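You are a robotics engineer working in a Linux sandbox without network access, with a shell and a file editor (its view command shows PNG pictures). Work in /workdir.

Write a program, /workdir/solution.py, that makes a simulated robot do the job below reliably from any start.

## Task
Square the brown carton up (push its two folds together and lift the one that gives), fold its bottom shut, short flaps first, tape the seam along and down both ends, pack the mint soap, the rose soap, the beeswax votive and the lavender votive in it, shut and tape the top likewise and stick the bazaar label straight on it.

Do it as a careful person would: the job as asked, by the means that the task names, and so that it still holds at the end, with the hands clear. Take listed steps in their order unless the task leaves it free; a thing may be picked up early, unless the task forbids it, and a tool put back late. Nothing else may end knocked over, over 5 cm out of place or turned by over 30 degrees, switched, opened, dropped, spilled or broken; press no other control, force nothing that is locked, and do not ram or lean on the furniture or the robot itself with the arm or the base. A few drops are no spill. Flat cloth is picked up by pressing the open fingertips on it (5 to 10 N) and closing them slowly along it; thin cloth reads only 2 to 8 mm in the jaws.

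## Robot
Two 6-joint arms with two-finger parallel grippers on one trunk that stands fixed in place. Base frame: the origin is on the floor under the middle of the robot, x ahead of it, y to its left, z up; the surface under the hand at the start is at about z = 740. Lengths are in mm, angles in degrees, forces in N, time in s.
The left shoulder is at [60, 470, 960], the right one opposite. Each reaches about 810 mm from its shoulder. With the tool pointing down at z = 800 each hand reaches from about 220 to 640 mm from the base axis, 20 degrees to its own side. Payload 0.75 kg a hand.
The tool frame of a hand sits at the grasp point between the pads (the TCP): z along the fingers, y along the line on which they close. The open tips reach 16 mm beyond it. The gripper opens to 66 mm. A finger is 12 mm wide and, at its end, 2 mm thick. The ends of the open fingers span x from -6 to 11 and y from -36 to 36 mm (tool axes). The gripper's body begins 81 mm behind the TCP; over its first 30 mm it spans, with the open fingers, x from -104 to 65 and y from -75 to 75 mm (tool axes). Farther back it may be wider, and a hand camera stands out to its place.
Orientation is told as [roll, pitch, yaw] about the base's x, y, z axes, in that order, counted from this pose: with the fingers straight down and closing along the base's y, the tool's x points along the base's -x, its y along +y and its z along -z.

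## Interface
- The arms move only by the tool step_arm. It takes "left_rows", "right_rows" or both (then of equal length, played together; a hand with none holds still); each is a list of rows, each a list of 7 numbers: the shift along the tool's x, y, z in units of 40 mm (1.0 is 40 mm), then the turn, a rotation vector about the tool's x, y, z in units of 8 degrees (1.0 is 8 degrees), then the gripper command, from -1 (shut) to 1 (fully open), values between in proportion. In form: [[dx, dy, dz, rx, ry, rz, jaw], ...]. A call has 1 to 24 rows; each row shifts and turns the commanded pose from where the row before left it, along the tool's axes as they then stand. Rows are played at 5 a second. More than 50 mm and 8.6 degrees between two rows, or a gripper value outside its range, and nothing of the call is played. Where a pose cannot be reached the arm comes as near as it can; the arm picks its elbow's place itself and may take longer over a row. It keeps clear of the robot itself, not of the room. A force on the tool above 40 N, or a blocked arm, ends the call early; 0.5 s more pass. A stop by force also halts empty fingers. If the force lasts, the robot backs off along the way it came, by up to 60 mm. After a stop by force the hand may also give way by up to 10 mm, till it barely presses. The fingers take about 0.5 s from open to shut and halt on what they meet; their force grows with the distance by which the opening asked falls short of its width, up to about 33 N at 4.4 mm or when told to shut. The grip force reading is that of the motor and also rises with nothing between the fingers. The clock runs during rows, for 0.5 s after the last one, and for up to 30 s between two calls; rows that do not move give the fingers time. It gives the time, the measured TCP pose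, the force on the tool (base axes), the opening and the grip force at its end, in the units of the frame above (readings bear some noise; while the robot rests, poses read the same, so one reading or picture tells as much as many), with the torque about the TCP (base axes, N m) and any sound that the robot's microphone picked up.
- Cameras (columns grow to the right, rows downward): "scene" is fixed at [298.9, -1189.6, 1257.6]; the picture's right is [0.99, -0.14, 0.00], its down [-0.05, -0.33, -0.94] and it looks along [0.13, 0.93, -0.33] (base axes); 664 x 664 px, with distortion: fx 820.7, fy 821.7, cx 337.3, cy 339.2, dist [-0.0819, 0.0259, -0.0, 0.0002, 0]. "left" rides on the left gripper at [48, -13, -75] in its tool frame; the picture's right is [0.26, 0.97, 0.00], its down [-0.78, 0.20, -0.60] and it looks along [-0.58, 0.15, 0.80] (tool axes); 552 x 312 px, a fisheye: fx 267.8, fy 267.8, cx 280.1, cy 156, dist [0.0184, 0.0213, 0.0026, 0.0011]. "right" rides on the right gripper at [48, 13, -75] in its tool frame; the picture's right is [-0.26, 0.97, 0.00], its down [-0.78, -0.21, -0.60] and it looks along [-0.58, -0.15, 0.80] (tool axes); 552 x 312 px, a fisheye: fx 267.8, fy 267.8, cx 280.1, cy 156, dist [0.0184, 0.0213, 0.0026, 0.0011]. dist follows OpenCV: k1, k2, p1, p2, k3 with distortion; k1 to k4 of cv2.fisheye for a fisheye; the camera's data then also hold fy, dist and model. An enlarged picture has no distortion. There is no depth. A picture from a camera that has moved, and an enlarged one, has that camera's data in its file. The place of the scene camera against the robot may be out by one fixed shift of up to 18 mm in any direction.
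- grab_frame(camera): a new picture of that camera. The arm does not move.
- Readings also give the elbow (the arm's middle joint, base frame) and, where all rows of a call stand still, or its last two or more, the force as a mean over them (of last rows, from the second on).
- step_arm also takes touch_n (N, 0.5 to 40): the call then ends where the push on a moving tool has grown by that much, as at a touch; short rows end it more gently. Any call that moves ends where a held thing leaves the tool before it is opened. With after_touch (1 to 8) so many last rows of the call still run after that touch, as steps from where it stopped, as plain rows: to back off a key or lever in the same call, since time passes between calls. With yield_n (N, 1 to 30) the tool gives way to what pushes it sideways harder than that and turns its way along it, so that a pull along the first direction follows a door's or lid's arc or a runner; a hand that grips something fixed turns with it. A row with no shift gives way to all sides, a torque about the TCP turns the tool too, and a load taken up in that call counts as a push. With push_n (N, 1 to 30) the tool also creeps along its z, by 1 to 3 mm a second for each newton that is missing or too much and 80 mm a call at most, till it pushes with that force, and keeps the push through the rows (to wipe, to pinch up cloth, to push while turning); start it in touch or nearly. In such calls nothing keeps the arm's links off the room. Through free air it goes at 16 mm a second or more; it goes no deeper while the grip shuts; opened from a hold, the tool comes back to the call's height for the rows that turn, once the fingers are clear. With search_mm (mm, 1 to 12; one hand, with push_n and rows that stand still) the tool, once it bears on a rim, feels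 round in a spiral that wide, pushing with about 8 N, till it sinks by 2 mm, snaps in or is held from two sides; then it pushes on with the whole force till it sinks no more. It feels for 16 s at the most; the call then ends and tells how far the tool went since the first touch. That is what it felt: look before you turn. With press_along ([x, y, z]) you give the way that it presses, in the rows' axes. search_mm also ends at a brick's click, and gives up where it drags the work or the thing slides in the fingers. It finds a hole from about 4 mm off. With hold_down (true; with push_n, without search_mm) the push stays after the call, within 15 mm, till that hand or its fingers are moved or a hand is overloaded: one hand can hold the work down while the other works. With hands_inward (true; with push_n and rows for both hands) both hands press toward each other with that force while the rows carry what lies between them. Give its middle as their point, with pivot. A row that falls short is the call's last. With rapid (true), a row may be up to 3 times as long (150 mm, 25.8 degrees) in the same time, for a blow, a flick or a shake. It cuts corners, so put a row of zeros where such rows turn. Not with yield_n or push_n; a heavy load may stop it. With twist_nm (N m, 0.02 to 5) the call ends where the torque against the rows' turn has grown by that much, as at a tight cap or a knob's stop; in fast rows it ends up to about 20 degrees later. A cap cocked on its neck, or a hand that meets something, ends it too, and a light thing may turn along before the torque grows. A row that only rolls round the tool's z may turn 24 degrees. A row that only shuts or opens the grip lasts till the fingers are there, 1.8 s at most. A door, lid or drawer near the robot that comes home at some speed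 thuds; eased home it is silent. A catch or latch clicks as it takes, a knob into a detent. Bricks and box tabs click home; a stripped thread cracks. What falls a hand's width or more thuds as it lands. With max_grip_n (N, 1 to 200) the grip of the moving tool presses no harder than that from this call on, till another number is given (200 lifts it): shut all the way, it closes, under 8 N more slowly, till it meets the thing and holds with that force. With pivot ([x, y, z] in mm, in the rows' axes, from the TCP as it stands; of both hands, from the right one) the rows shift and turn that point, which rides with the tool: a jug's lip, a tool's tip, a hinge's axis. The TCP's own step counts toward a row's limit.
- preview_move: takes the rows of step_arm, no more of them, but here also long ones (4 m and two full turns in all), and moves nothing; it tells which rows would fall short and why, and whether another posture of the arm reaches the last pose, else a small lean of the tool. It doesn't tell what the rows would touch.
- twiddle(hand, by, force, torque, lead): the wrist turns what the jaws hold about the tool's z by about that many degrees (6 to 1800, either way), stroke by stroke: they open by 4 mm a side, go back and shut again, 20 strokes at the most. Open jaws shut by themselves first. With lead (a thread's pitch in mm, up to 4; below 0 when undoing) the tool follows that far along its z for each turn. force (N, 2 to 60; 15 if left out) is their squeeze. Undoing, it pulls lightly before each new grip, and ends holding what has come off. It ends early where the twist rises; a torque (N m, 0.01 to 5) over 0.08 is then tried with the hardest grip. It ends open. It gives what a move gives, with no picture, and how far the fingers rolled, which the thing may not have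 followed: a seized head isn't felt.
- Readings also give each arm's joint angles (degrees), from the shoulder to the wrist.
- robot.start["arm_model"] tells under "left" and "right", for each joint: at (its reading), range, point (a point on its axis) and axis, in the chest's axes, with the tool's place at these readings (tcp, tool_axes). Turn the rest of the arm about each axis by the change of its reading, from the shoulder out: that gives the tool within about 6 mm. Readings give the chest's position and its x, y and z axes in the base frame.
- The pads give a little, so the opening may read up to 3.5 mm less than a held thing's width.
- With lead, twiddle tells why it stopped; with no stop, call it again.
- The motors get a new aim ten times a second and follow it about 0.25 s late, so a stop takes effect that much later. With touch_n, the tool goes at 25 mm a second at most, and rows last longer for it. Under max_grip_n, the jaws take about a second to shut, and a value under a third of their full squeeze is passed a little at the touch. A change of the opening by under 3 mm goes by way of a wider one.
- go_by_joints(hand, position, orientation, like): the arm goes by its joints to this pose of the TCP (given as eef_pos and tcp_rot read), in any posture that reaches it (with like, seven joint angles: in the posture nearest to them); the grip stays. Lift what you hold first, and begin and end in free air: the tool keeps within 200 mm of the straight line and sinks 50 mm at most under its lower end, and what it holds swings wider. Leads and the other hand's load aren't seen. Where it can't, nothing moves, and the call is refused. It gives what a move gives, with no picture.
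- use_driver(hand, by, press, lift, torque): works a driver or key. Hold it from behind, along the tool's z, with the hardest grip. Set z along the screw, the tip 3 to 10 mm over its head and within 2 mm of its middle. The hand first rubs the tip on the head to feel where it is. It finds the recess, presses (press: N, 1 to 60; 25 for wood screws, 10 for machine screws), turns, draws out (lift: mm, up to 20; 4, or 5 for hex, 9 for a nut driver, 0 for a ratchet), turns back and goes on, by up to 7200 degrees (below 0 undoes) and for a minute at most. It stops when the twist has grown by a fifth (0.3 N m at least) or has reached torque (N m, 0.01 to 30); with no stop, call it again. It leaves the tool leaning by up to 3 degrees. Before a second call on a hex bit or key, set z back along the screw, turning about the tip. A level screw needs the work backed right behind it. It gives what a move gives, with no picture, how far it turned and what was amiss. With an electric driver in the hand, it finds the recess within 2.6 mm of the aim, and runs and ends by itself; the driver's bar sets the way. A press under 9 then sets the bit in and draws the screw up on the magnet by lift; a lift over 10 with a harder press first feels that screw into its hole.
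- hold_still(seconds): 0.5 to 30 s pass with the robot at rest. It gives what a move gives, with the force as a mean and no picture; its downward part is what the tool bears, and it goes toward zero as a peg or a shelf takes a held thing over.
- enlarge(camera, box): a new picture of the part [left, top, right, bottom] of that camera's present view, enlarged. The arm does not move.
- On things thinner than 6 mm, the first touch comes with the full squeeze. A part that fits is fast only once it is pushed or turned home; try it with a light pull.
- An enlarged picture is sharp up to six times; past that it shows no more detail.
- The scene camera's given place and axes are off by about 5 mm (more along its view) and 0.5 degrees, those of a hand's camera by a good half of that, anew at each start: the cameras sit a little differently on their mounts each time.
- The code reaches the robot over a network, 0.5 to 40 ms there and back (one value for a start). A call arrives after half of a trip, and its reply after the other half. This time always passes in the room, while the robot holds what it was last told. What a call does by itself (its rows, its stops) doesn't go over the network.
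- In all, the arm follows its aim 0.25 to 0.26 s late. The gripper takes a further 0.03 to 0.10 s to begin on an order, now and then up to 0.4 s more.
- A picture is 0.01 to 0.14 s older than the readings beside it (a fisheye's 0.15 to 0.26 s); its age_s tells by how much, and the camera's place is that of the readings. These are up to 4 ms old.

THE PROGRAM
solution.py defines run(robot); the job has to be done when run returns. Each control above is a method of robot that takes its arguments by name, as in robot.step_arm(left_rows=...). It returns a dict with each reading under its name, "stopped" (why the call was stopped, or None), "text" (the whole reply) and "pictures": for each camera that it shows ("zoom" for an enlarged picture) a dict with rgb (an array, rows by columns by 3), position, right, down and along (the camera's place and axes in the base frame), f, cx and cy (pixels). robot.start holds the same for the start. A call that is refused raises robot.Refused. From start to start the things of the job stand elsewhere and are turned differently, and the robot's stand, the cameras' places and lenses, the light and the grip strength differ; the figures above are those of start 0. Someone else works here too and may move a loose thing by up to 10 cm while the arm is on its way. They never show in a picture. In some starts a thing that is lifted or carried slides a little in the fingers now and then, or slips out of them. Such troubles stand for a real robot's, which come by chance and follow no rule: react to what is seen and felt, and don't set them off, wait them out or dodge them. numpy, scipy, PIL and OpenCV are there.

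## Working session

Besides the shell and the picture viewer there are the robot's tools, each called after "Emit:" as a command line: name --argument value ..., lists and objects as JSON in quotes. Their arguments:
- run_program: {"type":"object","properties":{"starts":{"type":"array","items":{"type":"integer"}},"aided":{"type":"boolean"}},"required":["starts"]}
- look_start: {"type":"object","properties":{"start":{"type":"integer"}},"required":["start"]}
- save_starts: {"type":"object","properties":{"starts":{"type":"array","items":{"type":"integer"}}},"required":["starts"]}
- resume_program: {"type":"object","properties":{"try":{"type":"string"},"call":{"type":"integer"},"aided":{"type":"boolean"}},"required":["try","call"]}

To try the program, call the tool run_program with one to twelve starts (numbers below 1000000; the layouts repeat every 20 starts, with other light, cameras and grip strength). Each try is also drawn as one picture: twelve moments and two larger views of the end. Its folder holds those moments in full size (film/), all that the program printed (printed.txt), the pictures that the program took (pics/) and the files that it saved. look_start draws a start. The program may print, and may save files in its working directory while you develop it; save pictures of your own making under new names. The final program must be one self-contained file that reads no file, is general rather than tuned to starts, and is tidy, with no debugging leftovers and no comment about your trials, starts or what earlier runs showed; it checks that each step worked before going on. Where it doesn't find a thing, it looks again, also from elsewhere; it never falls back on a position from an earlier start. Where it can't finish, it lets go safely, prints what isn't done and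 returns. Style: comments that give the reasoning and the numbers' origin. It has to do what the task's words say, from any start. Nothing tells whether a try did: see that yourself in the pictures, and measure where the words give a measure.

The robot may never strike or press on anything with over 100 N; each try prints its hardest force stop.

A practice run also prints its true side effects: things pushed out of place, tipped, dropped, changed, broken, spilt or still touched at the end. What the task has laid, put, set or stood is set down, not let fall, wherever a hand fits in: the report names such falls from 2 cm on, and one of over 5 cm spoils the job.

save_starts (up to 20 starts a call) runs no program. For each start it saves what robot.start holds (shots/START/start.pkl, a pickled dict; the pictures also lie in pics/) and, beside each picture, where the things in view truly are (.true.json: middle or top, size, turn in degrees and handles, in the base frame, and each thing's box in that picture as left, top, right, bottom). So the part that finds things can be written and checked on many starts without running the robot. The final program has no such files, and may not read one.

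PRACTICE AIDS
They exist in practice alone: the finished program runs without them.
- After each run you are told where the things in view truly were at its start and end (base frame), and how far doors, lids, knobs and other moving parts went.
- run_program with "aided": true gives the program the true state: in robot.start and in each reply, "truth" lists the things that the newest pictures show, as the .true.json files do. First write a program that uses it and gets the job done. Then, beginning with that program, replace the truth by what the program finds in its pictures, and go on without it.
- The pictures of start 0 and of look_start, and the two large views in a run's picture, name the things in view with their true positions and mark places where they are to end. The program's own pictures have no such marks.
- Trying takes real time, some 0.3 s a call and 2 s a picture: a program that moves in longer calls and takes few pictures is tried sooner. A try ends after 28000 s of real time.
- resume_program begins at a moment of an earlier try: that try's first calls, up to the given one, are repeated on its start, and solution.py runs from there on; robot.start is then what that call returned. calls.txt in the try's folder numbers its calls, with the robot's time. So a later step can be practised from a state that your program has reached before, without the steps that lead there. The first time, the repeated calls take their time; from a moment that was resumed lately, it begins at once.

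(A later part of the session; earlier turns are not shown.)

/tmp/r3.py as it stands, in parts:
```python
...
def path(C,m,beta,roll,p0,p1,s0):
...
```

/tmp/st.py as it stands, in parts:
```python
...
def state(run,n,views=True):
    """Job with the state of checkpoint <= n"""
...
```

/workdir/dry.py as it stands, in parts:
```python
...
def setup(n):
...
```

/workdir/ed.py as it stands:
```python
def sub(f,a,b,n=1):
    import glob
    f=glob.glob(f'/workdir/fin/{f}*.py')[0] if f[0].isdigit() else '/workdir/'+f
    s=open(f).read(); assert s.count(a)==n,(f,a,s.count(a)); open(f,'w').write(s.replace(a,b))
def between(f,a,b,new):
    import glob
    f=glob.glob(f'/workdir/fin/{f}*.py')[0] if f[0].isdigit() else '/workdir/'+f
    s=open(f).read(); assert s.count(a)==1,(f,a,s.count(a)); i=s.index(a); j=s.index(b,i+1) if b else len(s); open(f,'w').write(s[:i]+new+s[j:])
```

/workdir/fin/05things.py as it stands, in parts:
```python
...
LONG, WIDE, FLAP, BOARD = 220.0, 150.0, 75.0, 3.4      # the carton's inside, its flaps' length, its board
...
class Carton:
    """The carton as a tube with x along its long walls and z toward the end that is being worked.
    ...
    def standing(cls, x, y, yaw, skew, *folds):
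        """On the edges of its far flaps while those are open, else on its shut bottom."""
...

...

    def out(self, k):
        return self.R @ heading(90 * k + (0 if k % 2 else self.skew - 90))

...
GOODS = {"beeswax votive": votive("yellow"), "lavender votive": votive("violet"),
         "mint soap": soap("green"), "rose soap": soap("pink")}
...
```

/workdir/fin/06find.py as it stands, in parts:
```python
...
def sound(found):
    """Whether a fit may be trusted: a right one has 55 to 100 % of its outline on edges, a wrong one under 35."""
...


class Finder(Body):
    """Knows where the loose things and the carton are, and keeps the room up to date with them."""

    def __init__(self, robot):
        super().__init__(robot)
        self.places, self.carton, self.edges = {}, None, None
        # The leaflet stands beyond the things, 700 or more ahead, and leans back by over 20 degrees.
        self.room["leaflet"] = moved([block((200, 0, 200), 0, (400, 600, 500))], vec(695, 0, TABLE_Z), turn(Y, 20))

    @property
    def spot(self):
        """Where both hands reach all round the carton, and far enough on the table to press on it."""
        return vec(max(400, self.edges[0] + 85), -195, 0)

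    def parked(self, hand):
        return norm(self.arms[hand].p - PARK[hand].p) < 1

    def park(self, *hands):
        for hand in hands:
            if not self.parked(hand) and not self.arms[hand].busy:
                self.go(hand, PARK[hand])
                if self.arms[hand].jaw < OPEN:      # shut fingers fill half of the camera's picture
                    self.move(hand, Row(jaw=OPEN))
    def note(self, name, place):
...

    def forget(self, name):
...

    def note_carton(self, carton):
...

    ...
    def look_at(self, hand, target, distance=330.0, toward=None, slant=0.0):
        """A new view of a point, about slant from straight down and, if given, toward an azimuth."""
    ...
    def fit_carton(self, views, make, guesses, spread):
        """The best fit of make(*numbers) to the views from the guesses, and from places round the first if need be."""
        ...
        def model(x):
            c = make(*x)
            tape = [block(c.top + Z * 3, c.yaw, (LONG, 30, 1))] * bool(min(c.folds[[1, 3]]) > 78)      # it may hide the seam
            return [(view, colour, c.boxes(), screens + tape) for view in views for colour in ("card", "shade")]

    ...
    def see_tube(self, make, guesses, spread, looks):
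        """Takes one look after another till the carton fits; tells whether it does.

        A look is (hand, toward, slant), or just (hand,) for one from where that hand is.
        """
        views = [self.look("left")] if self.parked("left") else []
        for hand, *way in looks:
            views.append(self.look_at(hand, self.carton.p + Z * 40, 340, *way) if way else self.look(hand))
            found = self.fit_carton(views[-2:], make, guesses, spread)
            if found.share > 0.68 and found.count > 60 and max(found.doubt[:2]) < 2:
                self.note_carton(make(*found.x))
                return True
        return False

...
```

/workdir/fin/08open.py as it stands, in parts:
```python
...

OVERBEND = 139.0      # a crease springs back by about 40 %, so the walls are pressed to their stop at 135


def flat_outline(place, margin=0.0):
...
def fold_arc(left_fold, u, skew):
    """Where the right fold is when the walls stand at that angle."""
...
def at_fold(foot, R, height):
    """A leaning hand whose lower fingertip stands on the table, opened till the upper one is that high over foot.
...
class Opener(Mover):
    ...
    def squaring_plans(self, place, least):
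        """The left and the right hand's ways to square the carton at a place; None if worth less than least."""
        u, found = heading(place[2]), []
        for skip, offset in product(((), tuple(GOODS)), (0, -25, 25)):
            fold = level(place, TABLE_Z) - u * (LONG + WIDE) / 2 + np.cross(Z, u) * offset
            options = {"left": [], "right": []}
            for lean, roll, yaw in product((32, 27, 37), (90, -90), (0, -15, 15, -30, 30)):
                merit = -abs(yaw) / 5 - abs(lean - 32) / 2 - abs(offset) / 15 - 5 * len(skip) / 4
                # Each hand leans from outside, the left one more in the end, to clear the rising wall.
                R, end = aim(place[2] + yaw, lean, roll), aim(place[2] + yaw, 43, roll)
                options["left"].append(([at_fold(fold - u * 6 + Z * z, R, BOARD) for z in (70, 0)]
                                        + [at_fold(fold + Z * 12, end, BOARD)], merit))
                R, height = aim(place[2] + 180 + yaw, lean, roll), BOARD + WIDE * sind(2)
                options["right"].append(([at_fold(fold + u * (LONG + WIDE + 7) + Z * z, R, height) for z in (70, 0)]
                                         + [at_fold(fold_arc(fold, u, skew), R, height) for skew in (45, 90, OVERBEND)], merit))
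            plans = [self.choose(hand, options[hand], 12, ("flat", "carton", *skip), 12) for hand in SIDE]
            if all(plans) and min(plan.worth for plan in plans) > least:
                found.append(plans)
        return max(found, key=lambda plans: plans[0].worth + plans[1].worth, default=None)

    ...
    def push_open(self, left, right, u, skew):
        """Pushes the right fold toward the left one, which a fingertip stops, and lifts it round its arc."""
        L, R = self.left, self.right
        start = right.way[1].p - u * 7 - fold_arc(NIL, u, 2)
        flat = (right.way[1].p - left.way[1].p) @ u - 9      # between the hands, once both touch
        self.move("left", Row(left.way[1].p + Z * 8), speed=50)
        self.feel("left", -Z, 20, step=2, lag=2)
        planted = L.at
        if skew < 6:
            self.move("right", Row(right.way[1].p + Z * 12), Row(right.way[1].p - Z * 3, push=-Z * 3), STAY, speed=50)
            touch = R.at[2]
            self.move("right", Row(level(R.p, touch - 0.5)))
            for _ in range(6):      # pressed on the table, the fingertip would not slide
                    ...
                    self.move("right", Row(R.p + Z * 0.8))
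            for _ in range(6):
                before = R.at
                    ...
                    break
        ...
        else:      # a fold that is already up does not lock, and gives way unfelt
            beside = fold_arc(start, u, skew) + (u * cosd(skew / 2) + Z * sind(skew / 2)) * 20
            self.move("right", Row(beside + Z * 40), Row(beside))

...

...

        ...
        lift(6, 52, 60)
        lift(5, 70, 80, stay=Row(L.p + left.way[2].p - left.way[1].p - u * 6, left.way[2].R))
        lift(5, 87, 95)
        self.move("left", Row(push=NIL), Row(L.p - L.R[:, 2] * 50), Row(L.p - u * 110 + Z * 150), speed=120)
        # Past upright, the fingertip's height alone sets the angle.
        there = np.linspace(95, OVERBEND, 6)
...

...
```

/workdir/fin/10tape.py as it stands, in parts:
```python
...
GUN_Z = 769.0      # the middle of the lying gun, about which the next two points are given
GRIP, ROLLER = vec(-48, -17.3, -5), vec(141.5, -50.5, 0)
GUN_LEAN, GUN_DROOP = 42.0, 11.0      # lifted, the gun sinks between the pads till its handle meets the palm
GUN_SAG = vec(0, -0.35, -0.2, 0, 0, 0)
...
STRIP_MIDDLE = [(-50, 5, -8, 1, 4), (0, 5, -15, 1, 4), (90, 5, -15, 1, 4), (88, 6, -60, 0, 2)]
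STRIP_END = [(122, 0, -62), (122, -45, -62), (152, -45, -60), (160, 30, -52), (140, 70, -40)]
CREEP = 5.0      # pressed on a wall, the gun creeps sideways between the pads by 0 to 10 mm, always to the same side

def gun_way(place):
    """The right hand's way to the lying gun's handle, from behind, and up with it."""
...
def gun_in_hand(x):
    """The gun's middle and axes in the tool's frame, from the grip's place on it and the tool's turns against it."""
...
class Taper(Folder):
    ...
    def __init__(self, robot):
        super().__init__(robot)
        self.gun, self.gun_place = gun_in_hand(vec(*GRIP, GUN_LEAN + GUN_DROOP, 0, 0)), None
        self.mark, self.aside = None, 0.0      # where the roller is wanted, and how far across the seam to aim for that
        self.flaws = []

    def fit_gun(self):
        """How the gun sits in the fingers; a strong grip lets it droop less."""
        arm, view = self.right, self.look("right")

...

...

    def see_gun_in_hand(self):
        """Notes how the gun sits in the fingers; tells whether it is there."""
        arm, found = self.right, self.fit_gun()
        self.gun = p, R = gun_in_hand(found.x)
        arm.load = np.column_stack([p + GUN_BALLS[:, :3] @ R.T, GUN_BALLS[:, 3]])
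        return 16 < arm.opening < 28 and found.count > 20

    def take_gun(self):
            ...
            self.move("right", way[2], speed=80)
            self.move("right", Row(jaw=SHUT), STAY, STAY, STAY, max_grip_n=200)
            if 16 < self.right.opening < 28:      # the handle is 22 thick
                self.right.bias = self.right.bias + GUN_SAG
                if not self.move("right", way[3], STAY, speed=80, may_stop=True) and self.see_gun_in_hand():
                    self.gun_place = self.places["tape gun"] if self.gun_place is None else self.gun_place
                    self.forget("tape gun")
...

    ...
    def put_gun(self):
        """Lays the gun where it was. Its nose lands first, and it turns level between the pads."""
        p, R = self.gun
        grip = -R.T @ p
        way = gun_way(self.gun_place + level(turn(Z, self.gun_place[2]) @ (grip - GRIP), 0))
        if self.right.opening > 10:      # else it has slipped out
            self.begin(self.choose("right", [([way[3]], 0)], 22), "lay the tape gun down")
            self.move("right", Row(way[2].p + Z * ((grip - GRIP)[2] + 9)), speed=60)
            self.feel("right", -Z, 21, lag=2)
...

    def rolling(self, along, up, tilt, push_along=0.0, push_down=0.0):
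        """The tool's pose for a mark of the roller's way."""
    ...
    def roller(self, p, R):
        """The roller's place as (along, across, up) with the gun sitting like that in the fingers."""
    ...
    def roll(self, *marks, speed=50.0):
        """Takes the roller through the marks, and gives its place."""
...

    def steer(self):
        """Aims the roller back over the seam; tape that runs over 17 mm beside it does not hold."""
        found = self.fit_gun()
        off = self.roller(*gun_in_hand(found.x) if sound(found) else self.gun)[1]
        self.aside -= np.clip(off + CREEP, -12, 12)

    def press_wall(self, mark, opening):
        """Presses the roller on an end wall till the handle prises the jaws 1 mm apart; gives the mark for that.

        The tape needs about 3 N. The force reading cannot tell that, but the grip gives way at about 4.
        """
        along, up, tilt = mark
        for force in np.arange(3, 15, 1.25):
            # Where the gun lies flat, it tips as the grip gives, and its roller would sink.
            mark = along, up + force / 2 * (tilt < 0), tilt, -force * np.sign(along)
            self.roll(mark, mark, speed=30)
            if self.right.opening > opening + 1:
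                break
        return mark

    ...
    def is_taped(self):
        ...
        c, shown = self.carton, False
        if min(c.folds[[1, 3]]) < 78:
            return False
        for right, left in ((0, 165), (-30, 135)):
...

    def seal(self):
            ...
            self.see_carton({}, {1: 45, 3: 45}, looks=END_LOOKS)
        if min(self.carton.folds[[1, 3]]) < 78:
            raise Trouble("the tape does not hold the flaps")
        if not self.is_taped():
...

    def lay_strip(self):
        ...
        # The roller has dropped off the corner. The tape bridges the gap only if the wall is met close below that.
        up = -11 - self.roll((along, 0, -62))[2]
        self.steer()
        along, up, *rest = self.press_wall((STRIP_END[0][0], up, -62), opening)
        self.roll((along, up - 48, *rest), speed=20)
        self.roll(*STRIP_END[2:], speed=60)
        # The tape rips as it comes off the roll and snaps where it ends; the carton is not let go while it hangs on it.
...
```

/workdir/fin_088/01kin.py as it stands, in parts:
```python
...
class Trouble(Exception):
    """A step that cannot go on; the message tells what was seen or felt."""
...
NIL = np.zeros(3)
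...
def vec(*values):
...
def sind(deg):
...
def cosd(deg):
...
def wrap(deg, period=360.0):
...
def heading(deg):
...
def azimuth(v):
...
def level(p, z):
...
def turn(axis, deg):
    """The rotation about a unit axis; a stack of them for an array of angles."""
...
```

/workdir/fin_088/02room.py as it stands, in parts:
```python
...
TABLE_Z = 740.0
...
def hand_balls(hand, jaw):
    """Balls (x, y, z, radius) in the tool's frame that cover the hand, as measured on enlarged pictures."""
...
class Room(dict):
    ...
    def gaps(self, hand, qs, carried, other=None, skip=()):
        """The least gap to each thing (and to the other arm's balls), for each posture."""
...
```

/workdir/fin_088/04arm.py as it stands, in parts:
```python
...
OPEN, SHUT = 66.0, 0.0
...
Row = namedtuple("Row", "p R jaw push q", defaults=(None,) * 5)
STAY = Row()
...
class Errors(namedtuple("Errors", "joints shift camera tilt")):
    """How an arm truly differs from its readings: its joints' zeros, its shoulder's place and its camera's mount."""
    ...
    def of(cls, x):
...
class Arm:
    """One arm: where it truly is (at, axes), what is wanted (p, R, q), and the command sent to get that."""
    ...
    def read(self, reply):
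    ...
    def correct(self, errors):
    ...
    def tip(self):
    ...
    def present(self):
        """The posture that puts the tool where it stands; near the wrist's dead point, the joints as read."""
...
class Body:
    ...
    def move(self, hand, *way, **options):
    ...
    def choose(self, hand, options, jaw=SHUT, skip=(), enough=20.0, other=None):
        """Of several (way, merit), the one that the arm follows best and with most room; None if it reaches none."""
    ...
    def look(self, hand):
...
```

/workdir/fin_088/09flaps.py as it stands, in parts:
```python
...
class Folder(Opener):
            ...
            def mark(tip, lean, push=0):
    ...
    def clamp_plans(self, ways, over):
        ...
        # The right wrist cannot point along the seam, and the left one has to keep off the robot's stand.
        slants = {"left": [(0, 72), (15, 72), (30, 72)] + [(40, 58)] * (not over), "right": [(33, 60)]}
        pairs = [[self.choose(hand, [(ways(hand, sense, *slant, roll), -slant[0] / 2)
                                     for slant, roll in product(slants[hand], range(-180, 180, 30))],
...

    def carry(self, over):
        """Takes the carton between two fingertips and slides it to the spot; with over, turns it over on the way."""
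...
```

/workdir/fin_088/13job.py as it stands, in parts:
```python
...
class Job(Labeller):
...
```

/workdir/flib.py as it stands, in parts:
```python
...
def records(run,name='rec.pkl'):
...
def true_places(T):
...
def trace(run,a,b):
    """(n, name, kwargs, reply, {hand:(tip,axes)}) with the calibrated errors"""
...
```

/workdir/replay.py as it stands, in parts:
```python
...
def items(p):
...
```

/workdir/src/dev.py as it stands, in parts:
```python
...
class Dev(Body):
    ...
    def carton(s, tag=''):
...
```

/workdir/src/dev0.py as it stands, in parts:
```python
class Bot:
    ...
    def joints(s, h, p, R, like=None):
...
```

```bash
cd /workdir && cp -r fin fin_090 && cat > /tmp/e1.py <<'EOF'
from ed import *
sub('10','GRIP, ROLLER = vec(-48, -17.3, -5)','GRIP, ROLLER = vec(-44, -17.3, -5)')
sub('10','''STRIP_END = [(122, 0, -62), (122, -45, -62), (152, -45, -60), (160, 30, -52), (140, 70, -40)]
CREEP = 5.0 ''','''STRIP_END = [(122, 0, -62), (122, -42, -62), (152, -42, -60), (160, 30, -52), (140, 70, -40)]
CREEP = 4.0 ''')
sub('10','''        self.gun, self.gun_place = gun_in_hand(vec(*GRIP, GUN_LEAN + GUN_DROOP, 0, 0)), None
''','''        self.gun, self.gun_grip, self.gun_place = gun_in_hand(vec(*GRIP, GUN_LEAN + GUN_DROOP, 0, 0)), GRIP, None
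''')
sub('10','''        """How the gun sits in the fingers; a strong grip lets it droop less."""''','''        """How the gun sits in the fingers; a push from the side may have lifted its handle off the palm."""''')
sub('10','''        self.gun = p, R = gun_in_hand(found.x)
''','''        self.gun, self.gun_grip = (p, R), _ = gun_in_hand(found.x), found.x[:3]
''')
sub('10','''        self.gun, self.gun_grip = (p, R), _ = gun_in_hand(found.x), found.x[:3]
''','''        p, R = gun_in_hand(found.x)
        self.gun, self.gun_grip = (p, R), found.x[:3]
''')
sub('10','''            self.move("right", Row(jaw=SHUT), STAY, STAY, STAY, max_grip_n=200)
            if 16 < self.right.opening < 28:      # the handle is 22 thick
                self.right.bias = self.right.bias + GUN_SAG
                if not self.move("right", way[3], STAY, speed=80, may_stop=True) and self.see_gun_in_hand():
''','''            self.move("right", Row(jaw=SHUT), *[STAY] * 5, max_grip_n=21)      # light enough for the gun to sink
            if 16 < self.right.opening < 28:      # the handle is 22 thick
                self.right.bias = self.right.bias + GUN_SAG
                stop = self.move("right", way[3], STAY, speed=80, may_stop=True) or self.move("right", STAY, may_stop=True, max_grip_n=200)
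                if not stop and self.see_gun_in_hand():
''')
sub('10','''        p, R = self.gun
        grip = -R.T @ p
        way = gun_way(self.gun_place + level(turn(Z, self.gun_place[2]) @ (grip - GRIP), 0))
''','''        off = self.gun_grip - GRIP
        way = gun_way(self.gun_place + level(turn(Z, self.gun_place[2]) @ off, 0))
''')
sub('10','Z * ((grip - GRIP)[2] + 9))','Z * (off[2] + 9))')
between('10','    def steer(self):','    def press_wall','''    def steer(self):
        """Aims the roller back over the seam, as tape that runs over 17 mm beside it does not hold, and the gun along it."""
        found = self.fit_gun()
        off = self.roller(*gun_in_hand(found.x) if sound(found) else self.gun)[1]
        self.aside -= np.clip(off + CREEP, -12, 12)
        if sound(found):
            # Turned 4 degrees too far, the gun is pressed on to the palm by the far wall, and not off it.
            (p0, R0), (_, R) = self.gun, gun_in_hand(vec(*GRIP, max(found.x[3] - 4, 40), 0, 0))
            self.gun = p0 + (R0 - R) @ ROLLER, R

    def far_tilt(self):
        """The flatter the gun lies at the far wall, the less its push prises the jaws; the robot's stand sets the limit."""
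        for tilt in range(-78, -62, 2):
            plan = self.choose("right", [([self.rolling(*mark[:2], tilt) for mark in STRIP_END[:2]], 0)], 22, ("carton",))
            if plan and plan.gap > 1:
                return tilt
        return -62

''')
sub('10','prises the jaws 1 mm apart','prises the jaws 1.5 mm apart')
sub('10','if self.right.opening > opening + 1:','if self.right.opening > opening + (1.5 if tilt < 0 else 1):')
sub('10','prises the jaws 1.5 mm apart','begins to prise the jaws apart')
sub('10','''        up = -11 - self.roll((along, 0, -62))[2]
        self.steer()
        along, up, *rest = self.press_wall((STRIP_END[0][0], up, -62), opening)
        self.roll((along, up - 48, *rest), speed=20)
''','''        tilt = self.far_tilt()
        up = -11 - self.roll((along, 0, tilt))[2]
        self.steer()
        along, up, *rest = self.press_wall((STRIP_END[0][0], up, tilt), opening)
        self.roll((along, up - 39, *rest), speed=20)
''')
sub('10','''        if min(c.folds[[1, 3]]) < 78:
            return False''','''        if not c.shut:
            return False''')
sub('10','''        if min(self.carton.folds[[1, 3]]) < 78:
            raise''','''        if not self.carton.shut:
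            raise''')
sub('05','''    def out(self, k):''','''    @property
    def shut(self):
        """Left alone, the long flaps spring back to about 45; under tape they may seem to stand as high as 70."""
        return bool(min(self.folds[[1, 3]]) > 64)

    def out(self, k):''')
sub('06','bool(min(c.folds[[1, 3]]) > 78)      # it may','c.shut      # it may')
sub('06','''        for hand, *way in looks:
            views.append(self.look_at(hand, self.carton.p + Z * 40, 340, *way) if way else self.look(hand))
            found = self.fit_carton(views[-2:], make, guesses, spread)
            if found.share > 0.68 and''','''        for (hand, *way), least in zip(looks, (0.68, 0.63, 0.56)):      # a share that stays low is a matter of the light
            views.append(self.look_at(hand, self.carton.p + Z * 40, 340, *way) if way else self.look(hand))
            found = self.fit_carton(views[-2:], make, guesses, spread)
            if found.share > least and''')
EOF
PYTHONPATH=. python3 /tmp/e1.py; grep -n "looks=\|looks =" fin/*.py | cut -c1-170; cat runs/090_start44/log.txt | cut -c1-150 | tail -30;  cat runs/090_start55/log.txt | cut -c1-150 | tail -30
```

```text
fin/06find.py:181:    def see_carton(self, *changes, looks=(("right", 40, 25), ("right", 80, 45), ("right", 0, 35))):
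fin/08open.py:221:        looks = ("right", 30, 50), ("left", -40, 45), ("right", 70, 30)
fin/09flaps.py:164:                if min(self.see_carton({1: 90, 3: 90}, {1: 90, 3: 55}, {1: 55, 3: 90}, looks=END_LOOKS).folds[[1, 3]]) > 78:
fin/10tape.py:213:            self.see_carton({}, {1: 45, 3: 45}, looks=END_LOOKS)
  [44] take mint soap
   [54] left set the mint soap down: gap 10 worth 9 az -120 lean 28
  [66] take lavender votive
   [77] right set the lavender votive down: gap 29 worth 9 az 15 lean 28
  [90] take rose soap
   [101] left set the rose soap down: gap 14 worth 9 az -120 lean 24
  [122] push_open
   [154] see [417. -66. -83.  79.] 0.88 226
   [165] see [ 415. -191.  133.   79.    3.    0.   -1.   -1.] 0.85 252
  [165] bend left 0
   [167] left bend a flap: gap -0 worth -8 az -38 lean 87
   [191] see [ 387. -160.  155.   90.   42.    2.   -1.   -1.] 0.86 301
  [191] crease_short 0
   [202] see [ 390. -147.  165.   89.   98.   -1.   -1.   -1.] 0.75 248
  [202] carry False
[202] trouble in fold the bottom's short flaps : no way is found to shift the carton
   [209] see [ 391. -147.  165.   89.  100.   -1.   -1.   -1.] 0.76 244
  [224] carry False
[224] trouble in fold the bottom's short flaps : no way is found to shift the carton
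   [230] see [ 391. -148.  165.   89.  101.    0.   -1.   -2.] 0.75 241
  [245] carry False
[245] trouble in fold the bottom's short flaps : no way is found to shift the carton
[245] TROUBLE fold the bottom's short flaps no way is found to shift the carton
  [49] take mint soap
   [58] left set the mint soap down: gap 16 worth 9 az -120 lean 28
   [77] right drag the carton: gap 27 worth -27 az 39 lean 5
  [89] take rose soap
   [98] right set the rose soap down: gap 15 worth -10 az 135 lean 28
  [125] push_open
   [147] see [320. -46. -49.   1.] 0.97 164
  [151] push_open
   [176] see [320. -48. -49.   1.] 0.97 159
  [180] push_open
  [201] SHORT left  row 4 (row 4: the arm would meet the robot's body; short by 10.0 mm and 0.0 degrees)
  [202] SHORT left  row 1 (row 1: the arm would meet the robot's body; short by 41.0 mm and 1.0 degrees)
  [203] SHORT left  row 1 (row 1: the arm would meet the robot's body; short by 50.0 mm and 1.0 degrees)
  [204] SHORT left  row 1 (row 1: the arm would meet the robot's body; short by 49.0 mm and 1.0 degrees)
  [205] SHORT left  row 1 (row 1: the arm would meet the robot's body; short by 49.0 mm and 1.0 degrees)
  [206] SHORT left  row 1 (row 1: the arm would meet the robot's body; short by 50.0 mm and 1.0 degrees)
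  [207] SHORT left  row 1 (row 1: the arm would meet the robot's body; short by 49.0 mm and 1.0 degrees)
  [208] STOP stopped in row 14 (right hand): the force on the tool passed its limit at 46 N (
[208] trouble in square the carton : the right hand was stopped: stopped in row 14 (right hand): the force on the tool passed its limit at 46 N (the r
   [233] see [312. -31. -53.  51.] 0.93 229
[237] CAP square the carton push_open
```

```bash
cd /tmp && cat > h6.py <<'EOF'
import sys; sys.path.insert(0,'/tmp'); from st import *
run,a,b=sys.argv[1],int(sys.argv[2]),int(sys.argv[3]); T={}
for n,name,k,r,o in trace(run,0,b):
    T.update({t['name']:t for t in r.get('truth') or []})
    if n>=a and name=='step_arm':
        W=T['brown carton']; az=W['yaw']; u=heading(az); u=u*np.sign(u@heading(-90)); F=vec(*W['centre'])-u*110; B=np.column_stack([u,np.cross(Z,u),Z]); F[2]=740
        print(n,'L'*('left_rows' in k)+'R'*('right_rows' in k),'fold',F[:2].round(),round(az),'L',((o['left'][0]-F)@B).round(1),f"o{r['left_opening']:.1f}",'R',((o['right'][0]-F)@B).round(1),f"o{r['right_opening']:.1f}",'skew',T['brown carton left wall'].get('now'))
EOF
python3 h6.py 090_start55 123 208 | cut -c1-140 | awk 'NR<=50 || NR%3==0'
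```

```text
123 R fold [352. -86.] -46 L [-5.9 -2.6 72.5] o1.3 R [388.1 -13.7  73.3] o13.7 skew 2.0
126 L fold [352. -86.] -46 L [-4.1 -3.  14.4] o1.3 R [387.6 -13.9  72.8] o13.7 skew 2.0
127 L fold [352. -86.] -46 L [-3.8 -2.8 13.6] o1.3 R [387.6 -13.9  72.9] o13.7 skew 2.0
128 L fold [352. -86.] -46 L [-3.1 -3.6 13.3] o1.3 R [387.6 -13.9  72.9] o13.7 skew 2.0
129 L fold [352. -86.] -46 L [-1.8 -3.1 14. ] o1.3 R [387.5 -13.8  73. ] o13.7 skew 2.0
130 R fold [352. -86.] -46 L [-2.  -3.  13.8] o1.3 R [386.8 -14.    3.3] o12.7 skew 2.0
131 R fold [352. -86.] -46 L [-2.  -3.  13.7] o1.3 R [388.5 -12.3   4.2] o13.4 skew 2.0
132 R fold [352. -86.] -46 L [-2.1 -3.1 13.6] o1.3 R [384.5 -13.5   3.7] o13.7 skew 2.0
133 R fold [351. -82.] -47 L [ 1.5 -5.6 13.6] o1.3 R [382.9 -10.5   3.9] o13.9 skew 2.0
134 R fold [349. -76.] -48 L [ 6.5 -7.9 13.5] o1.3 R [384.   -6.8   3.7] o13.7 skew 2.0
135 R fold [346. -71.] -48 L [12.4 -9.2 13.4] o1.3 R [383.7  -8.4   3.8] o13.7 skew 2.0
136 R fold [345. -65.] -49 L [ 18.3 -12.   13.4] o1.3 R [383.3  -5.2   3.6] o13.7 skew 2.0
137 R fold [342. -62.] -49 L [ 22.4 -11.6  13.3] o1.3 R [382.7  -5.2   3.6] o13.7 skew 2.0
138 LR fold [322. -46.] -48 L [49.3 -1.9 13.8] o1.3 R [380.7  -2.3  16.3] o13.4 skew 2.0
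139 LR fold [320. -43.] -48 L [58.6  3.1 17.9] o1.3 R [353.7   4.1  24.2] o13.4 skew 2.0
140 LR fold [320. -43.] -48 L [59.3  2.7 18.1] o1.3 R [349.1  -0.8  59.5] o13.4 skew 2.0
141 LR fold [320. -43.] -48 L [52.1 -7.1 14.2] o1.3 R [442.2  -6.1   6.3] o13.4 skew 2.0
142 LR fold [320. -43.] -48 L [45.9 -5.6 69.9] o1.3 R [440.7  -6.6  66.9] o13.4 skew 2.0
143 L fold [320. -43.] -48 L [-206.3  188.5  336.3] o1.3 R [441.6  -6.6  68.9] o13.4 skew 2.0
144 L fold [320. -43.] -48 L [-206.4  188.   336.4] o66.0 R [441.8  -6.4  69.7] o13.4 skew 2.0
146 R fold [320. -43.] -48 L [-206.8  187.4  336.1] o66.0 R [ 161.3 -183.3  276.7] o66.0 skew 2.0
148 R fold [320. -43.] -48 L [-207.3  187.3  335.9] o66.0 R [ 295.  -278.9  295. ] o66.0 skew 2.0
149 L fold [320. -43.] -48 L [12.   4.3 94.5] o1.2 R [ 294.6 -279.4  294.9] o66.0 skew 2.0
150 L fold [320. -43.] -48 L [-6.5 -2.3 70.3] o1.2 R [ 294.5 -279.4  294.8] o66.0 skew 2.0
151 R fold [320. -43.] -48 L [-6.3 -2.3 70.1] o1.2 R [384.  -10.5  73.3] o11.2 skew 2.0
152 L fold [320. -43.] -48 L [-6.1 -2.8  9.8] o1.2 R [384.1 -10.3  73.3] o11.2 skew 2.0
153 L fold [320. -43.] -48 L [-5.5 -3.1  7.2] o1.2 R [384.1 -10.3  73.3] o11.2 skew 2.0
154 L fold [320. -43.] -48 L [-5.  -3.2  6. ] o1.2 R [384.  -10.2  73.3] o11.2 skew 2.0
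155 L fold [320. -43.] -48 L [-4.5 -3.7  5.3] o1.3 R [384.1 -10.1  73.3] o11.2 skew 2.0
156 L fold [320. -43.] -48 L [-4.1 -3.9  4.9] o1.3 R [384.  -10.1  73.2] o11.2 skew 2.0
157 L fold [321. -44.] -48 L [-4.8 -4.1  5.4] o1.1 R [382.6 -10.1  73.2] o11.2 skew 2.0
158 R fold [321. -44.] -48 L [-4.8 -4.1  5.3] o1.1 R [381.9 -10.6   3.1] o9.6 skew 2.0
159 R fold [321. -44.] -48 L [-4.9 -4.3  5.3] o1.2 R [382.7 -10.    3.4] o11.0 skew 2.0
160 R fold [321. -44.] -48 L [-4.9 -4.3  5.2] o1.2 R [382.7  -9.9   3.4] o11.0 skew 2.0
161 R fold [321. -44.] -48 L [-4.9 -4.3  5.2] o1.2 R [382.6  -9.9   3.4] o11.1 skew 2.0
162 R fold [321. -44.] -48 L [-5.  -4.4  5.2] o1.2 R [382.6 -10.    3.5] o11.1 skew 2.0
163 R fold [321. -44.] -48 L [-5.  -4.4  5.2] o1.2 R [382.1 -10.9   3.7] o11.2 skew 2.0
164 R fold [321. -44.] -48 L [-5.  -4.4  5.2] o1.0 R [380.2 -11.5   3.8] o11.1 skew 2.0
165 LR fold [321. -43.] -49 L [-3.7 -5.2  5.2] o0.2 R [379.5  -8.9  17.2] o10.4 skew 2.0
166 LR fold [321. -43.] -49 L [-3.7 -5.4  5.2] o0.0 R [378.  -10.2  27. ] o9.1 skew 2.0
167 LR fold [319. -44.] -49 L [-3.2 -3.4  5.3] o0.0 R [374.  -11.6  65. ] o9.2 skew 2.0
168 LR fold [318. -42.] -50 L [-1.9 -4.7  5.2] o0.0 R [368.7 -10.6  98.2] o9.7 skew 2.1
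169 LR fold [319. -44.] -48 L [-4.3 -4.1  5.3] o1.3 R [385.5  -9.9   4.2] o11.2 skew 2.0
170 LR fold [319. -44.] -48 L [-8.8 -2.5 65.6] o1.3 R [385.8 -11.3  65.9] o11.2 skew 2.0
171 L fold [319. -44.] -48 L [-133.7  139.5  345.9] o1.3 R [386.1 -10.5  68.7] o11.2 skew 2.0
172 L fold [319. -44.] -48 L [-206.8  189.8  336.9] o1.3 R [386.3 -10.3  69.1] o11.2 skew 2.0
173 L fold [319. -44.] -48 L [-206.4  189.8  338.1] o66.0 R [386.6 -10.2  69.7] o11.2 skew 2.0
175 R fold [319. -44.] -48 L [-206.2  190.   339. ] o66.0 R [ 109.2 -181.   276.4] o66.0 skew 2.0
177 R fold [319. -44.] -48 L [-205.9  190.2  339.9] o66.0 R [ 295.9 -277.1  295.8] o66.0 skew 2.0
178 L fold [319. -44.] -48 L [ 28.4   9.  116.9] o1.0 R [ 295.2 -277.6  295.5] o66.0 skew 2.0
179 L fold [319. -44.] -48 L [-5.4 -6.5 69.5] o1.0 R [ 295.1 -277.7  295.5] o66.0 skew 2.0
182 L fold [319. -44.] -48 L [-5.2 -5.7  6.9] o1.0 R [386.4  -8.5  73.4] o10.9 skew 2.0
185 L fold [320. -44.] -48 L [-5.9 -6.3  1.4] o1.0 R [385.7  -9.1  73.4] o10.9 skew 2.0
188 L fold [320. -45.] -48 L [-5.5 -5.9  1.3] o0.9 R [385.1  -8.3  73.3] o10.9 skew 2.0
191 R fold [320. -45.] -48 L [-5.1 -5.4  1.9] o1.1 R [384.6  -9.    3.6] o11.1 skew 2.0
194 LR fold [319. -45.] -48 L [-4.1 -5.   2.2] o0.4 R [379.1 -15.5  15.4] o9.8 skew 2.0
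197 LR fold [320. -45.] -49 L [-5.3 -6.   1.5] o0.4 R [343.7 -11.5  96.4] o10.0 skew 40.6
200 LR fold [318. -41.] -48 L [-7.  -4.8  1.7] o1.0 R [225.  -13.4 149.4] o11.1 skew 92.6
203 L fold [318. -41.] -48 L [-29.   -9.2  35.9] o1.3 R [218.2 -12.8 149. ] o11.2 skew 94.5
206 L fold [318. -41.] -48 L [-29.2  -9.1  36.2] o1.3 R [217.7 -13.  148.9] o11.2 skew 94.7
```

```bash
cd /tmp && cat > h7.py <<'EOF'
import sys; sys.path.insert(0,'/tmp'); from st import *
run='090_start55'; T={}; b=state(run,100)
E=None
for d in records(run,'views.pkl'): E={k:Errors.of(x[2]) for k,x in d['arms'].items()}
for n,name,k,r in records(run):
    T.update({t['name']:t for t in r.get('truth') or []})
    if n in (123,126,127,128,129,130,152,153,154,155,156,157,182,183,184,185,186,187):
        a=Arm('left',r); a.correct(E['left']); P=true_places(T)
        for g in GOODS: b.note(g,P[g])
        g=b.room.gaps('left',a.present(),hand_balls('left',0),None,('flat','carton'))
        print(n,a.tip.round(),a.joints.round(1),{x[:8]:round(y[0]) for x,y in g.items() if y[0]<30},r['left_wrist_force'],np.round(np.sum(k['left_rows'],0)[:3]*40,1) if 'left_rows' in k else '')
print({g:P[g] for g in GOODS}, a.axes)
EOF
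python3 h7.py | cut -c1-220
```

```text
123 [346. -83. 813.] [ 69.   46.8  68.3 -28.4  42.2 -35.8] {} [1.3, -2.1, -5.6] 
126 [347. -85. 754.] [ 69.   53.1  68.3 -32.7  36.4 -30.1] {'table': 12} [-3.1, 9.3, 4.0] [  0.1 -38.5  63.2]
127 [347. -85. 754.] [ 69.   53.3  68.3 -32.9  36.2 -29.9] {'table': 11} [-3.4, 8.5, 4.2] [-0.  -1.   1.7]
128 [347. -86. 753.] [ 69.   53.3  68.3 -33.   36.  -29.8] {'table': 11} [-3.4, 5.6, 3.5] [-0.  -1.   1.7]
129 [348. -87. 754.] [ 69.   53.3  68.3 -33.7  35.8 -29.2] {'table': 12} [1.9, -3.6, 0.4] [-0.5  3.5 -4.3]
130 [348. -87. 754.] [ 69.   53.3  68.3 -33.7  35.8 -29.2] {'table': 11} [0.8, -3.3, 0.2] 
152 [314. -41. 750.] [ 70.4  44.7  87.1 137.8 -28.  -19.2] {'table': 7, 'stand': 18, 'rose soa': 14} [-2.3, 7.3, 3.0] [-0.5 33.1 52. ]
153 [314. -41. 747.] [ 70.4  45.1  86.7 137.7 -27.9 -19. ] {'table': 5, 'stand': 19, 'rose soa': 13} [-2.5, 6.7, 4.2] [-0.1  1.1  1.7]
154 [315. -42. 746.] [ 70.4  45.3  86.7 137.2 -27.7 -18.4] {'table': 4, 'stand': 19, 'rose soa': 12} [-1.8, 4.7, 4.3] [-0.1  1.1  1.7]
155 [315. -42. 745.] [ 70.4  45.5  86.7 136.8 -27.5 -18. ] {'table': 3, 'stand': 19, 'rose soa': 12} [-1.8, 4.9, 5.4] [-0.1  1.1  1.7]
156 [315. -43. 745.] [ 70.4  45.5  86.7 136.6 -27.4 -17.8] {'table': 3, 'stand': 19, 'rose soa': 12} [-2.0, 9.0, 8.2] [-0.1  1.1  1.7]
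157 [315. -43. 745.] [ 70.4  45.6  86.6 136.6 -27.2 -17.9] {'table': 3, 'stand': 19, 'rose soa': 12} [1.5, -4.1, 1.0] [ 1.  -4.9 -5.4]
182 [312. -44. 747.] [ 70.7  45.4  86.1 138.3 -28.3 -19.4] {'table': 5, 'stand': 16, 'rose soa': 16} [-3.7, 6.2, 3.9] [-0.1  1.1  1.7]
183 [311. -44. 745.] [ 70.7  45.7  86.1 138.  -28.1 -19.1] {'table': 2, 'stand': 16, 'rose soa': 15} [-2.4, 6.6, 5.4] [-0.1  1.1  1.7]
184 [312. -44. 743.] [ 70.7  45.9  86.1 137.6 -27.9 -18.7] {'table': 1, 'stand': 16, 'rose soa': 14} [-2.7, 6.2, 4.1] [-0.1  1.1  1.7]
185 [312. -44. 741.] [ 70.7  46.1  86.  137.5 -27.8 -18.5] {'table': -1, 'stand': 16, 'rose soa': 14} [-4.3, 8.2, 5.1] [-0.1  1.1  1.7]
186 [312. -45. 741.] [ 70.7  46.2  85.9 137.3 -27.8 -18.2] {'table': -1, 'stand': 17, 'rose soa': 14} [-3.7, 9.6, 7.2] [-0.1  1.1  1.7]
187 [313. -45. 741.] [ 70.7  46.3  85.9 136.9 -27.8 -17.9] {'table': -1, 'stand': 17, 'rose soa': 14} [-4.6, 8.9, 9.2] [-0.1  1.1  1.7]
{'beeswax votive': array([333.,  92., 117.]), 'lavender votive': array([470.,  17., 130.]), 'mint soap': array([413.,  78., 149.]), 'rose soap': array([ 310.,   25., -135.])} [[-0.6 -0.7  0.4]
 [-0.8  0.5 -0.3]
 [ 0.  -0.5 -0.8]]
```

```bash
cd /workdir && cat > /tmp/e1.py <<'EOF'
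from ed import *
sub('08','''OVERBEND = 139.0      # a crease springs back by about 40 %, so the walls are pressed to their stop at 135
''','''OVERBEND = 139.0      # a crease springs back by about 40 %, so the walls are pressed to their stop at 135
LEEWAY = 11.0      # the left fingertip comes down this far off its fold, so as not to land on it
''')
sub('08','''[at_fold(fold - u * 6 + Z * z, R, BOARD) for z in (70, 0)]
                                        + [at_fold(fold + Z * 12, end, BOARD)], merit))''','''[at_fold(fold - u * LEEWAY + Z * z, R, BOARD) for z in (70, 0)]
                                        + [at_fold(fold - u * back + Z * z, end, BOARD) for back, z in ((8, 12), (25, 32))], merit))''')
sub('08','''        start = right.way[1].p - u * 7 - fold_arc(NIL, u, 2)
        flat = (right.way[1].p - left.way[1].p) @ u - 9 ''','''        start = right.way[1].p - u * (LEEWAY + 1) - fold_arc(NIL, u, 2)
        flat = (right.way[1].p - left.way[1].p) @ u - LEEWAY - 3 ''')
sub('08','''stay=Row(L.p + left.way[2].p - left.way[1].p - u * 6, left.way[2].R))''','''stay=Row(L.p + left.way[2].p - left.way[1].p - u * (LEEWAY - 8), left.way[2].R))''')
sub('08','''        self.move("left", Row(push=NIL), Row(L.p - L.R[:, 2] * 50), Row(L.p - u * 110 + Z * 150), speed=120)
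''','''        self.move("left", Row(push=NIL), Row(L.p - L.R[:, 2] * 27), Row(L.p - u * 50 + Z * 180), speed=120)
        if L.tip[2] < TABLE_Z + WIDE:
            raise Trouble("the left hand does not get clear of the carton")
''')
sub('08','''beside = fold_arc(start, u, skew) + (u * cosd(skew / 2) + Z * sind(skew / 2)) * 20''','''beside = fold_arc(start, u, skew) + (u * cosd(skew / 2) + Z * sind(skew / 2)) * 25''')
sub('09','''        slants = {"left": [(0, 72), (15, 72), (30, 72)] + [(40, 58)] * (not over), "right": [(33, 60)]}
''','''        wide = [] if over else [(40, 58), (52, 60), (62, 60)]
        slants = {"left": [(0, 72), (15, 72), (30, 72)] + wide, "right": [(33, 60)] + wide}
''')
EOF
PYTHONPATH=. python3 /tmp/e1.py; cat > /tmp/h8.py <<'EOF'
import sys; sys.argv=['x']; exec(open('/workdir/dry.py').read().split("V=os.environ")[0]); V=None
class D(Dry):
    def begin(s,plan,what):
        z=plan.way[0].R[:,2]; s.out.append(f'{plan.hand[0]} sw{wrap(s.carton.yaw+180*(plan.hand=="left")-azimuth(z)):.0f} g{plan.gap:.0f} w{plan.worth:.0f}'); return Job.begin(s,plan,what)
Dry=D
for top in (0,1):
  for yaw in (100,115,150,165,178):
    line=f'{"top" if top else "bot"} {yaw}: '
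    for (x,y) in ((390,-147),(350,-170),(400,-195),(440,-250)):
        b=setup(0); b.forget('flat carton')
        for n in GOODS: b.forget(n)
        b.note_carton(Carton.standing(x,y,yaw,90,90,0,0,0,*([90]*4 if top else [0]*4)))
        try: b.carry(False)
        except Trouble as e: b.out.append('X '+str(e)[:22])
        line+=' '.join(b.out)+' | '
    print(line,flush=True)
EOF
python3 /tmp/h8.py
```

```text
bot 100: l sw0 g13 w5 r sw33 g59 w-7 | l sw0 g13 w5 r sw33 g59 w-7 | l sw0 g13 w5 r sw33 g59 w-7 | l sw0 g13 w4 r sw33 g59 w-7 | 
bot 115: l sw0 g13 w5 r sw33 g59 w-7 | l sw0 g28 w5 r sw33 g59 w-7 | l sw0 g28 w5 r sw33 g59 w-7 | l sw0 g13 w-4 r sw33 g59 w-7 | 
bot 150: l sw0 g4 w-1 r sw33 g59 w-8 | l sw0 g4 w-1 r sw33 g59 w-7 | l sw0 g2 w-0 r sw33 g59 w-8 | l sw0 g27 w8 r sw40 g64 w-11 | 
bot 165: l sw0 g4 w-1 r sw52 g61 w-17 | l sw0 g4 w-2 r sw33 g59 w-8 | l sw15 g5 w-10 r sw52 g61 w-17 | l sw30 g21 w-14 r sw62 g60 w-22 | 
bot 178: l sw15 g5 w-11 r sw62 g67 w-27 | l sw15 g5 w-11 r sw52 g61 w-17 | l sw30 g3 w-17 r sw62 g67 w-26 | X no way is found to shi | 
top 100: l sw30 g33 w-6 r sw33 g8 w-10 | l sw30 g33 w-6 r sw33 g8 w-10 | l sw30 g33 w-6 r sw33 g8 w-10 | l sw0 g-21 w-68 r sw33 g8 w-10 | 
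top 115: l sw30 g33 w-6 r sw33 g8 w-10 | l sw30 g33 w-6 r sw33 g8 w-10 | l sw30 g33 w-6 r sw33 g8 w-10 | l sw15 g-4 w-24 r sw33 g1 w-17 | 
top 150: l sw62 g36 w-22 r sw33 g8 w-10 | l sw62 g0 w-35 r sw33 g8 w-10 | l sw62 g33 w-24 r sw33 g8 w-10 | l sw30 g3 w-18 r sw40 g-3 w-29 | 
top 165: l sw62 g-2 w-53 r sw52 g14 w-17 | l sw62 g-21 w-115 r sw33 g8 w-10 | l sw62 g4 w-52 r sw52 g14 w-17 | l sw62 g40 w-50 r sw62 g-4 w-44 | 
top 178: X no way is found to shi | l sw62 g-37 w-160 r sw52 g14 w-17 | X no way is found to shi | X no way is found to shi | 
```

```bash
cd /workdir; grep -n "LEEWAY\|wide" fin/08open.py fin/09flaps.py | cut -c1-120; grep -n -A16 "left the tool\|STOP" runs/090_start57/log.txt | cut -c1-170 | head -40;  grep -n -B3 -A10 "STOP" runs/088_start3/log.txt | cut -c1-170 | tail -24
```

```text
fin/08open.py:6:LEEWAY = 11.0      # the left fingertip comes down this far off its fold, so as not to land on it
fin/08open.py:57:                options["left"].append(([at_fold(fold - u * LEEWAY + Z * z, R, BOARD) for z in (70, 0)]
fin/08open.py:169:        start = right.way[1].p - u * (LEEWAY + 1) - fold_arc(NIL, u, 2)
fin/08open.py:170:        flat = (right.way[1].p - left.way[1].p) @ u - LEEWAY - 3      # between the hands, once both t
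fin/08open.py:210:        lift(5, 70, 80, stay=Row(L.p + left.way[2].p - left.way[1].p - u * (LEEWAY - 8), left.way[2].R
fin/09flaps.py:42:        force = 10 if k % 2 else 7      # what buckles a flap that wide, and half as much again
fin/09flaps.py:179:        wide = [] if over else [(40, 58), (52, 60), (62, 60)]
fin/09flaps.py:180:        slants = {"left": [(0, 72), (15, 72), (30, 72)] + wide, "right": [(33, 60)] + wide}
19:  [221] STOP stopped in row 14 (right hand): the held thing left the tool; the commanded pose
20-   [226] see [ 427. -242.  141.   88.   89.   -5.   93.   -1.] 0.8 238
21-[226] t=459 fold the bottom's short flaps | inside nan -39.0 tilt nan walls [87.4, 87.4, 92.6] bottom [89.0, 92.9, -1.4, -1.4] top [0.0, -0.0, 0.4, 1.2]
22-    [226] is_taped False 0
23-  [226] bend left 3
24-  [226] carry False
25-   [243] see [ 398. -196.  134.   88.   90.   -6.   89.   -1.] 0.81 254
26-   [269] see [ 391. -167.  127.   87.   89.   -5.   88.   47.] 0.8 273
27-  [269] bend right 1
28-   [284] see [ 370. -170.  128.   88.   92.   51.   87.   47.] 0.82 271
29-  [284] carry False
30-   [301] see [ 404. -196.  133.   88.   91.   49.   89.   47.] 0.87 257
31-   [309] see [ 401. -194.  133.   88.   91.   82.   89.   89.] 0.85 104
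32-    [322] fit_gun (array([-44., -18., -10.,  52.,   1.,  -0.]), np.float64(0.8)) 0
33-  [322] lay_strip
34-    [328] fit_gun (array([-43., -17.,  -8.,  52.,   0.,   0.]), np.float64(0.69)) 0
35-    [339] press_wall 14.25 0
--
69:  [551] STOP stopped in row 9 (left hand): the held thing left the tool; the commanded pose i
70:[551] trouble in pack the rose soap : the left hand was stopped: stopped in row 9 (left hand): the held thing left the tool; the commanded pose is now the measured one
71-   [558] see [ 404. -196.  133.   94.    1.  -22.    0.  -28.] 0.73 227
72-  [582] take rose soap
73-  [585] take rose soap
74-  [590] take rose soap
75-[608] trouble in pack the rose soap : the rose soap is not to be seen
76-   [614] see [ 403. -196.  134.   93.    2.  -23.    1.  -28.] 0.77 258
77-  [638] take rose soap
78-[641] SKIP pack the rose soap take
79-[644] t=1375 pack the rose soap [ 245.8 -313.1  -29.4] yaw -134 tilt 90
80-  [644] take beeswax votive
81-   [653] left set the beeswax votive down: gap 17 worth 9 az -105 lean 28
82-  [666] take beeswax votive
83-   [675] right set the beeswax votive down: gap -0 worth -12 az 9 lean 26
84-    [690] see_packed True 0
85-   [695] see [ 405. -194.  134.   93.    1.  -22.    1.  -28.] 0.75 234
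86-[695] t=1450 pack the beeswax votive [-17.1 -38.1 -28.4] yaw -165 tilt 6
--
99:  [788] STOP stopped in row 14 (right hand): the held thing left the tool; the commanded pose
100-   [793] see [ 404. -203.  134.   93.   92.  -22.   93.  -26.] 0.86 263
101-[793] t=1641 fold the top's short flaps | inside nan -46.0 tilt nan walls [87.4, 87.4, 92.6] bottom [89.7, 89.7, 90.0, 90.0] top [91.9, 93.3, -23.3, -22.1]
131-  [956] heard rip, snap, rip
132-  [957] heard snap
133-  [959] heard thud
134:  [959] STOP stopped in row 24 (right hand): the held thing left the tool; the commanded pose
135-[959] trouble in shut and tape the top : the right hand was stopped: stopped in row 24 (right hand): the held thing left the tool; the commanded pose is now the measu
136-[981] SKIP shut and tape the top the tape gun is not to be seen
137-[984] t=2007 shut and tape the top | inside nan -45.0 tilt nan walls [87.5, 87.5, 92.5] bottom [89.7, 89.7, 90.0, 90.0] top [90.2, 90.2, 90.3, 90.1]
138-  [985] peel_label
139-   [998] see [ 402. -193.  132.   92.   90.   78.   93.   92.] 0.74 115
140-    [1003] see_label (np.float64(1.2623450402133471), np.float64(132.46689049622114), array([ 402.4, -193.4,  844.8]), {'centre': [429.0, -177.0, 969.0], 'yaw': -136.
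141-    [1027] see_label (np.float64(-0.6638856713700534), np.float64(132.46689049622114), array([ 402.4, -193.4,  844.8]), {'centre': [414.0, -149.0, 845.0], 'yaw': -138
142-[1029] t=2099 DONE
```

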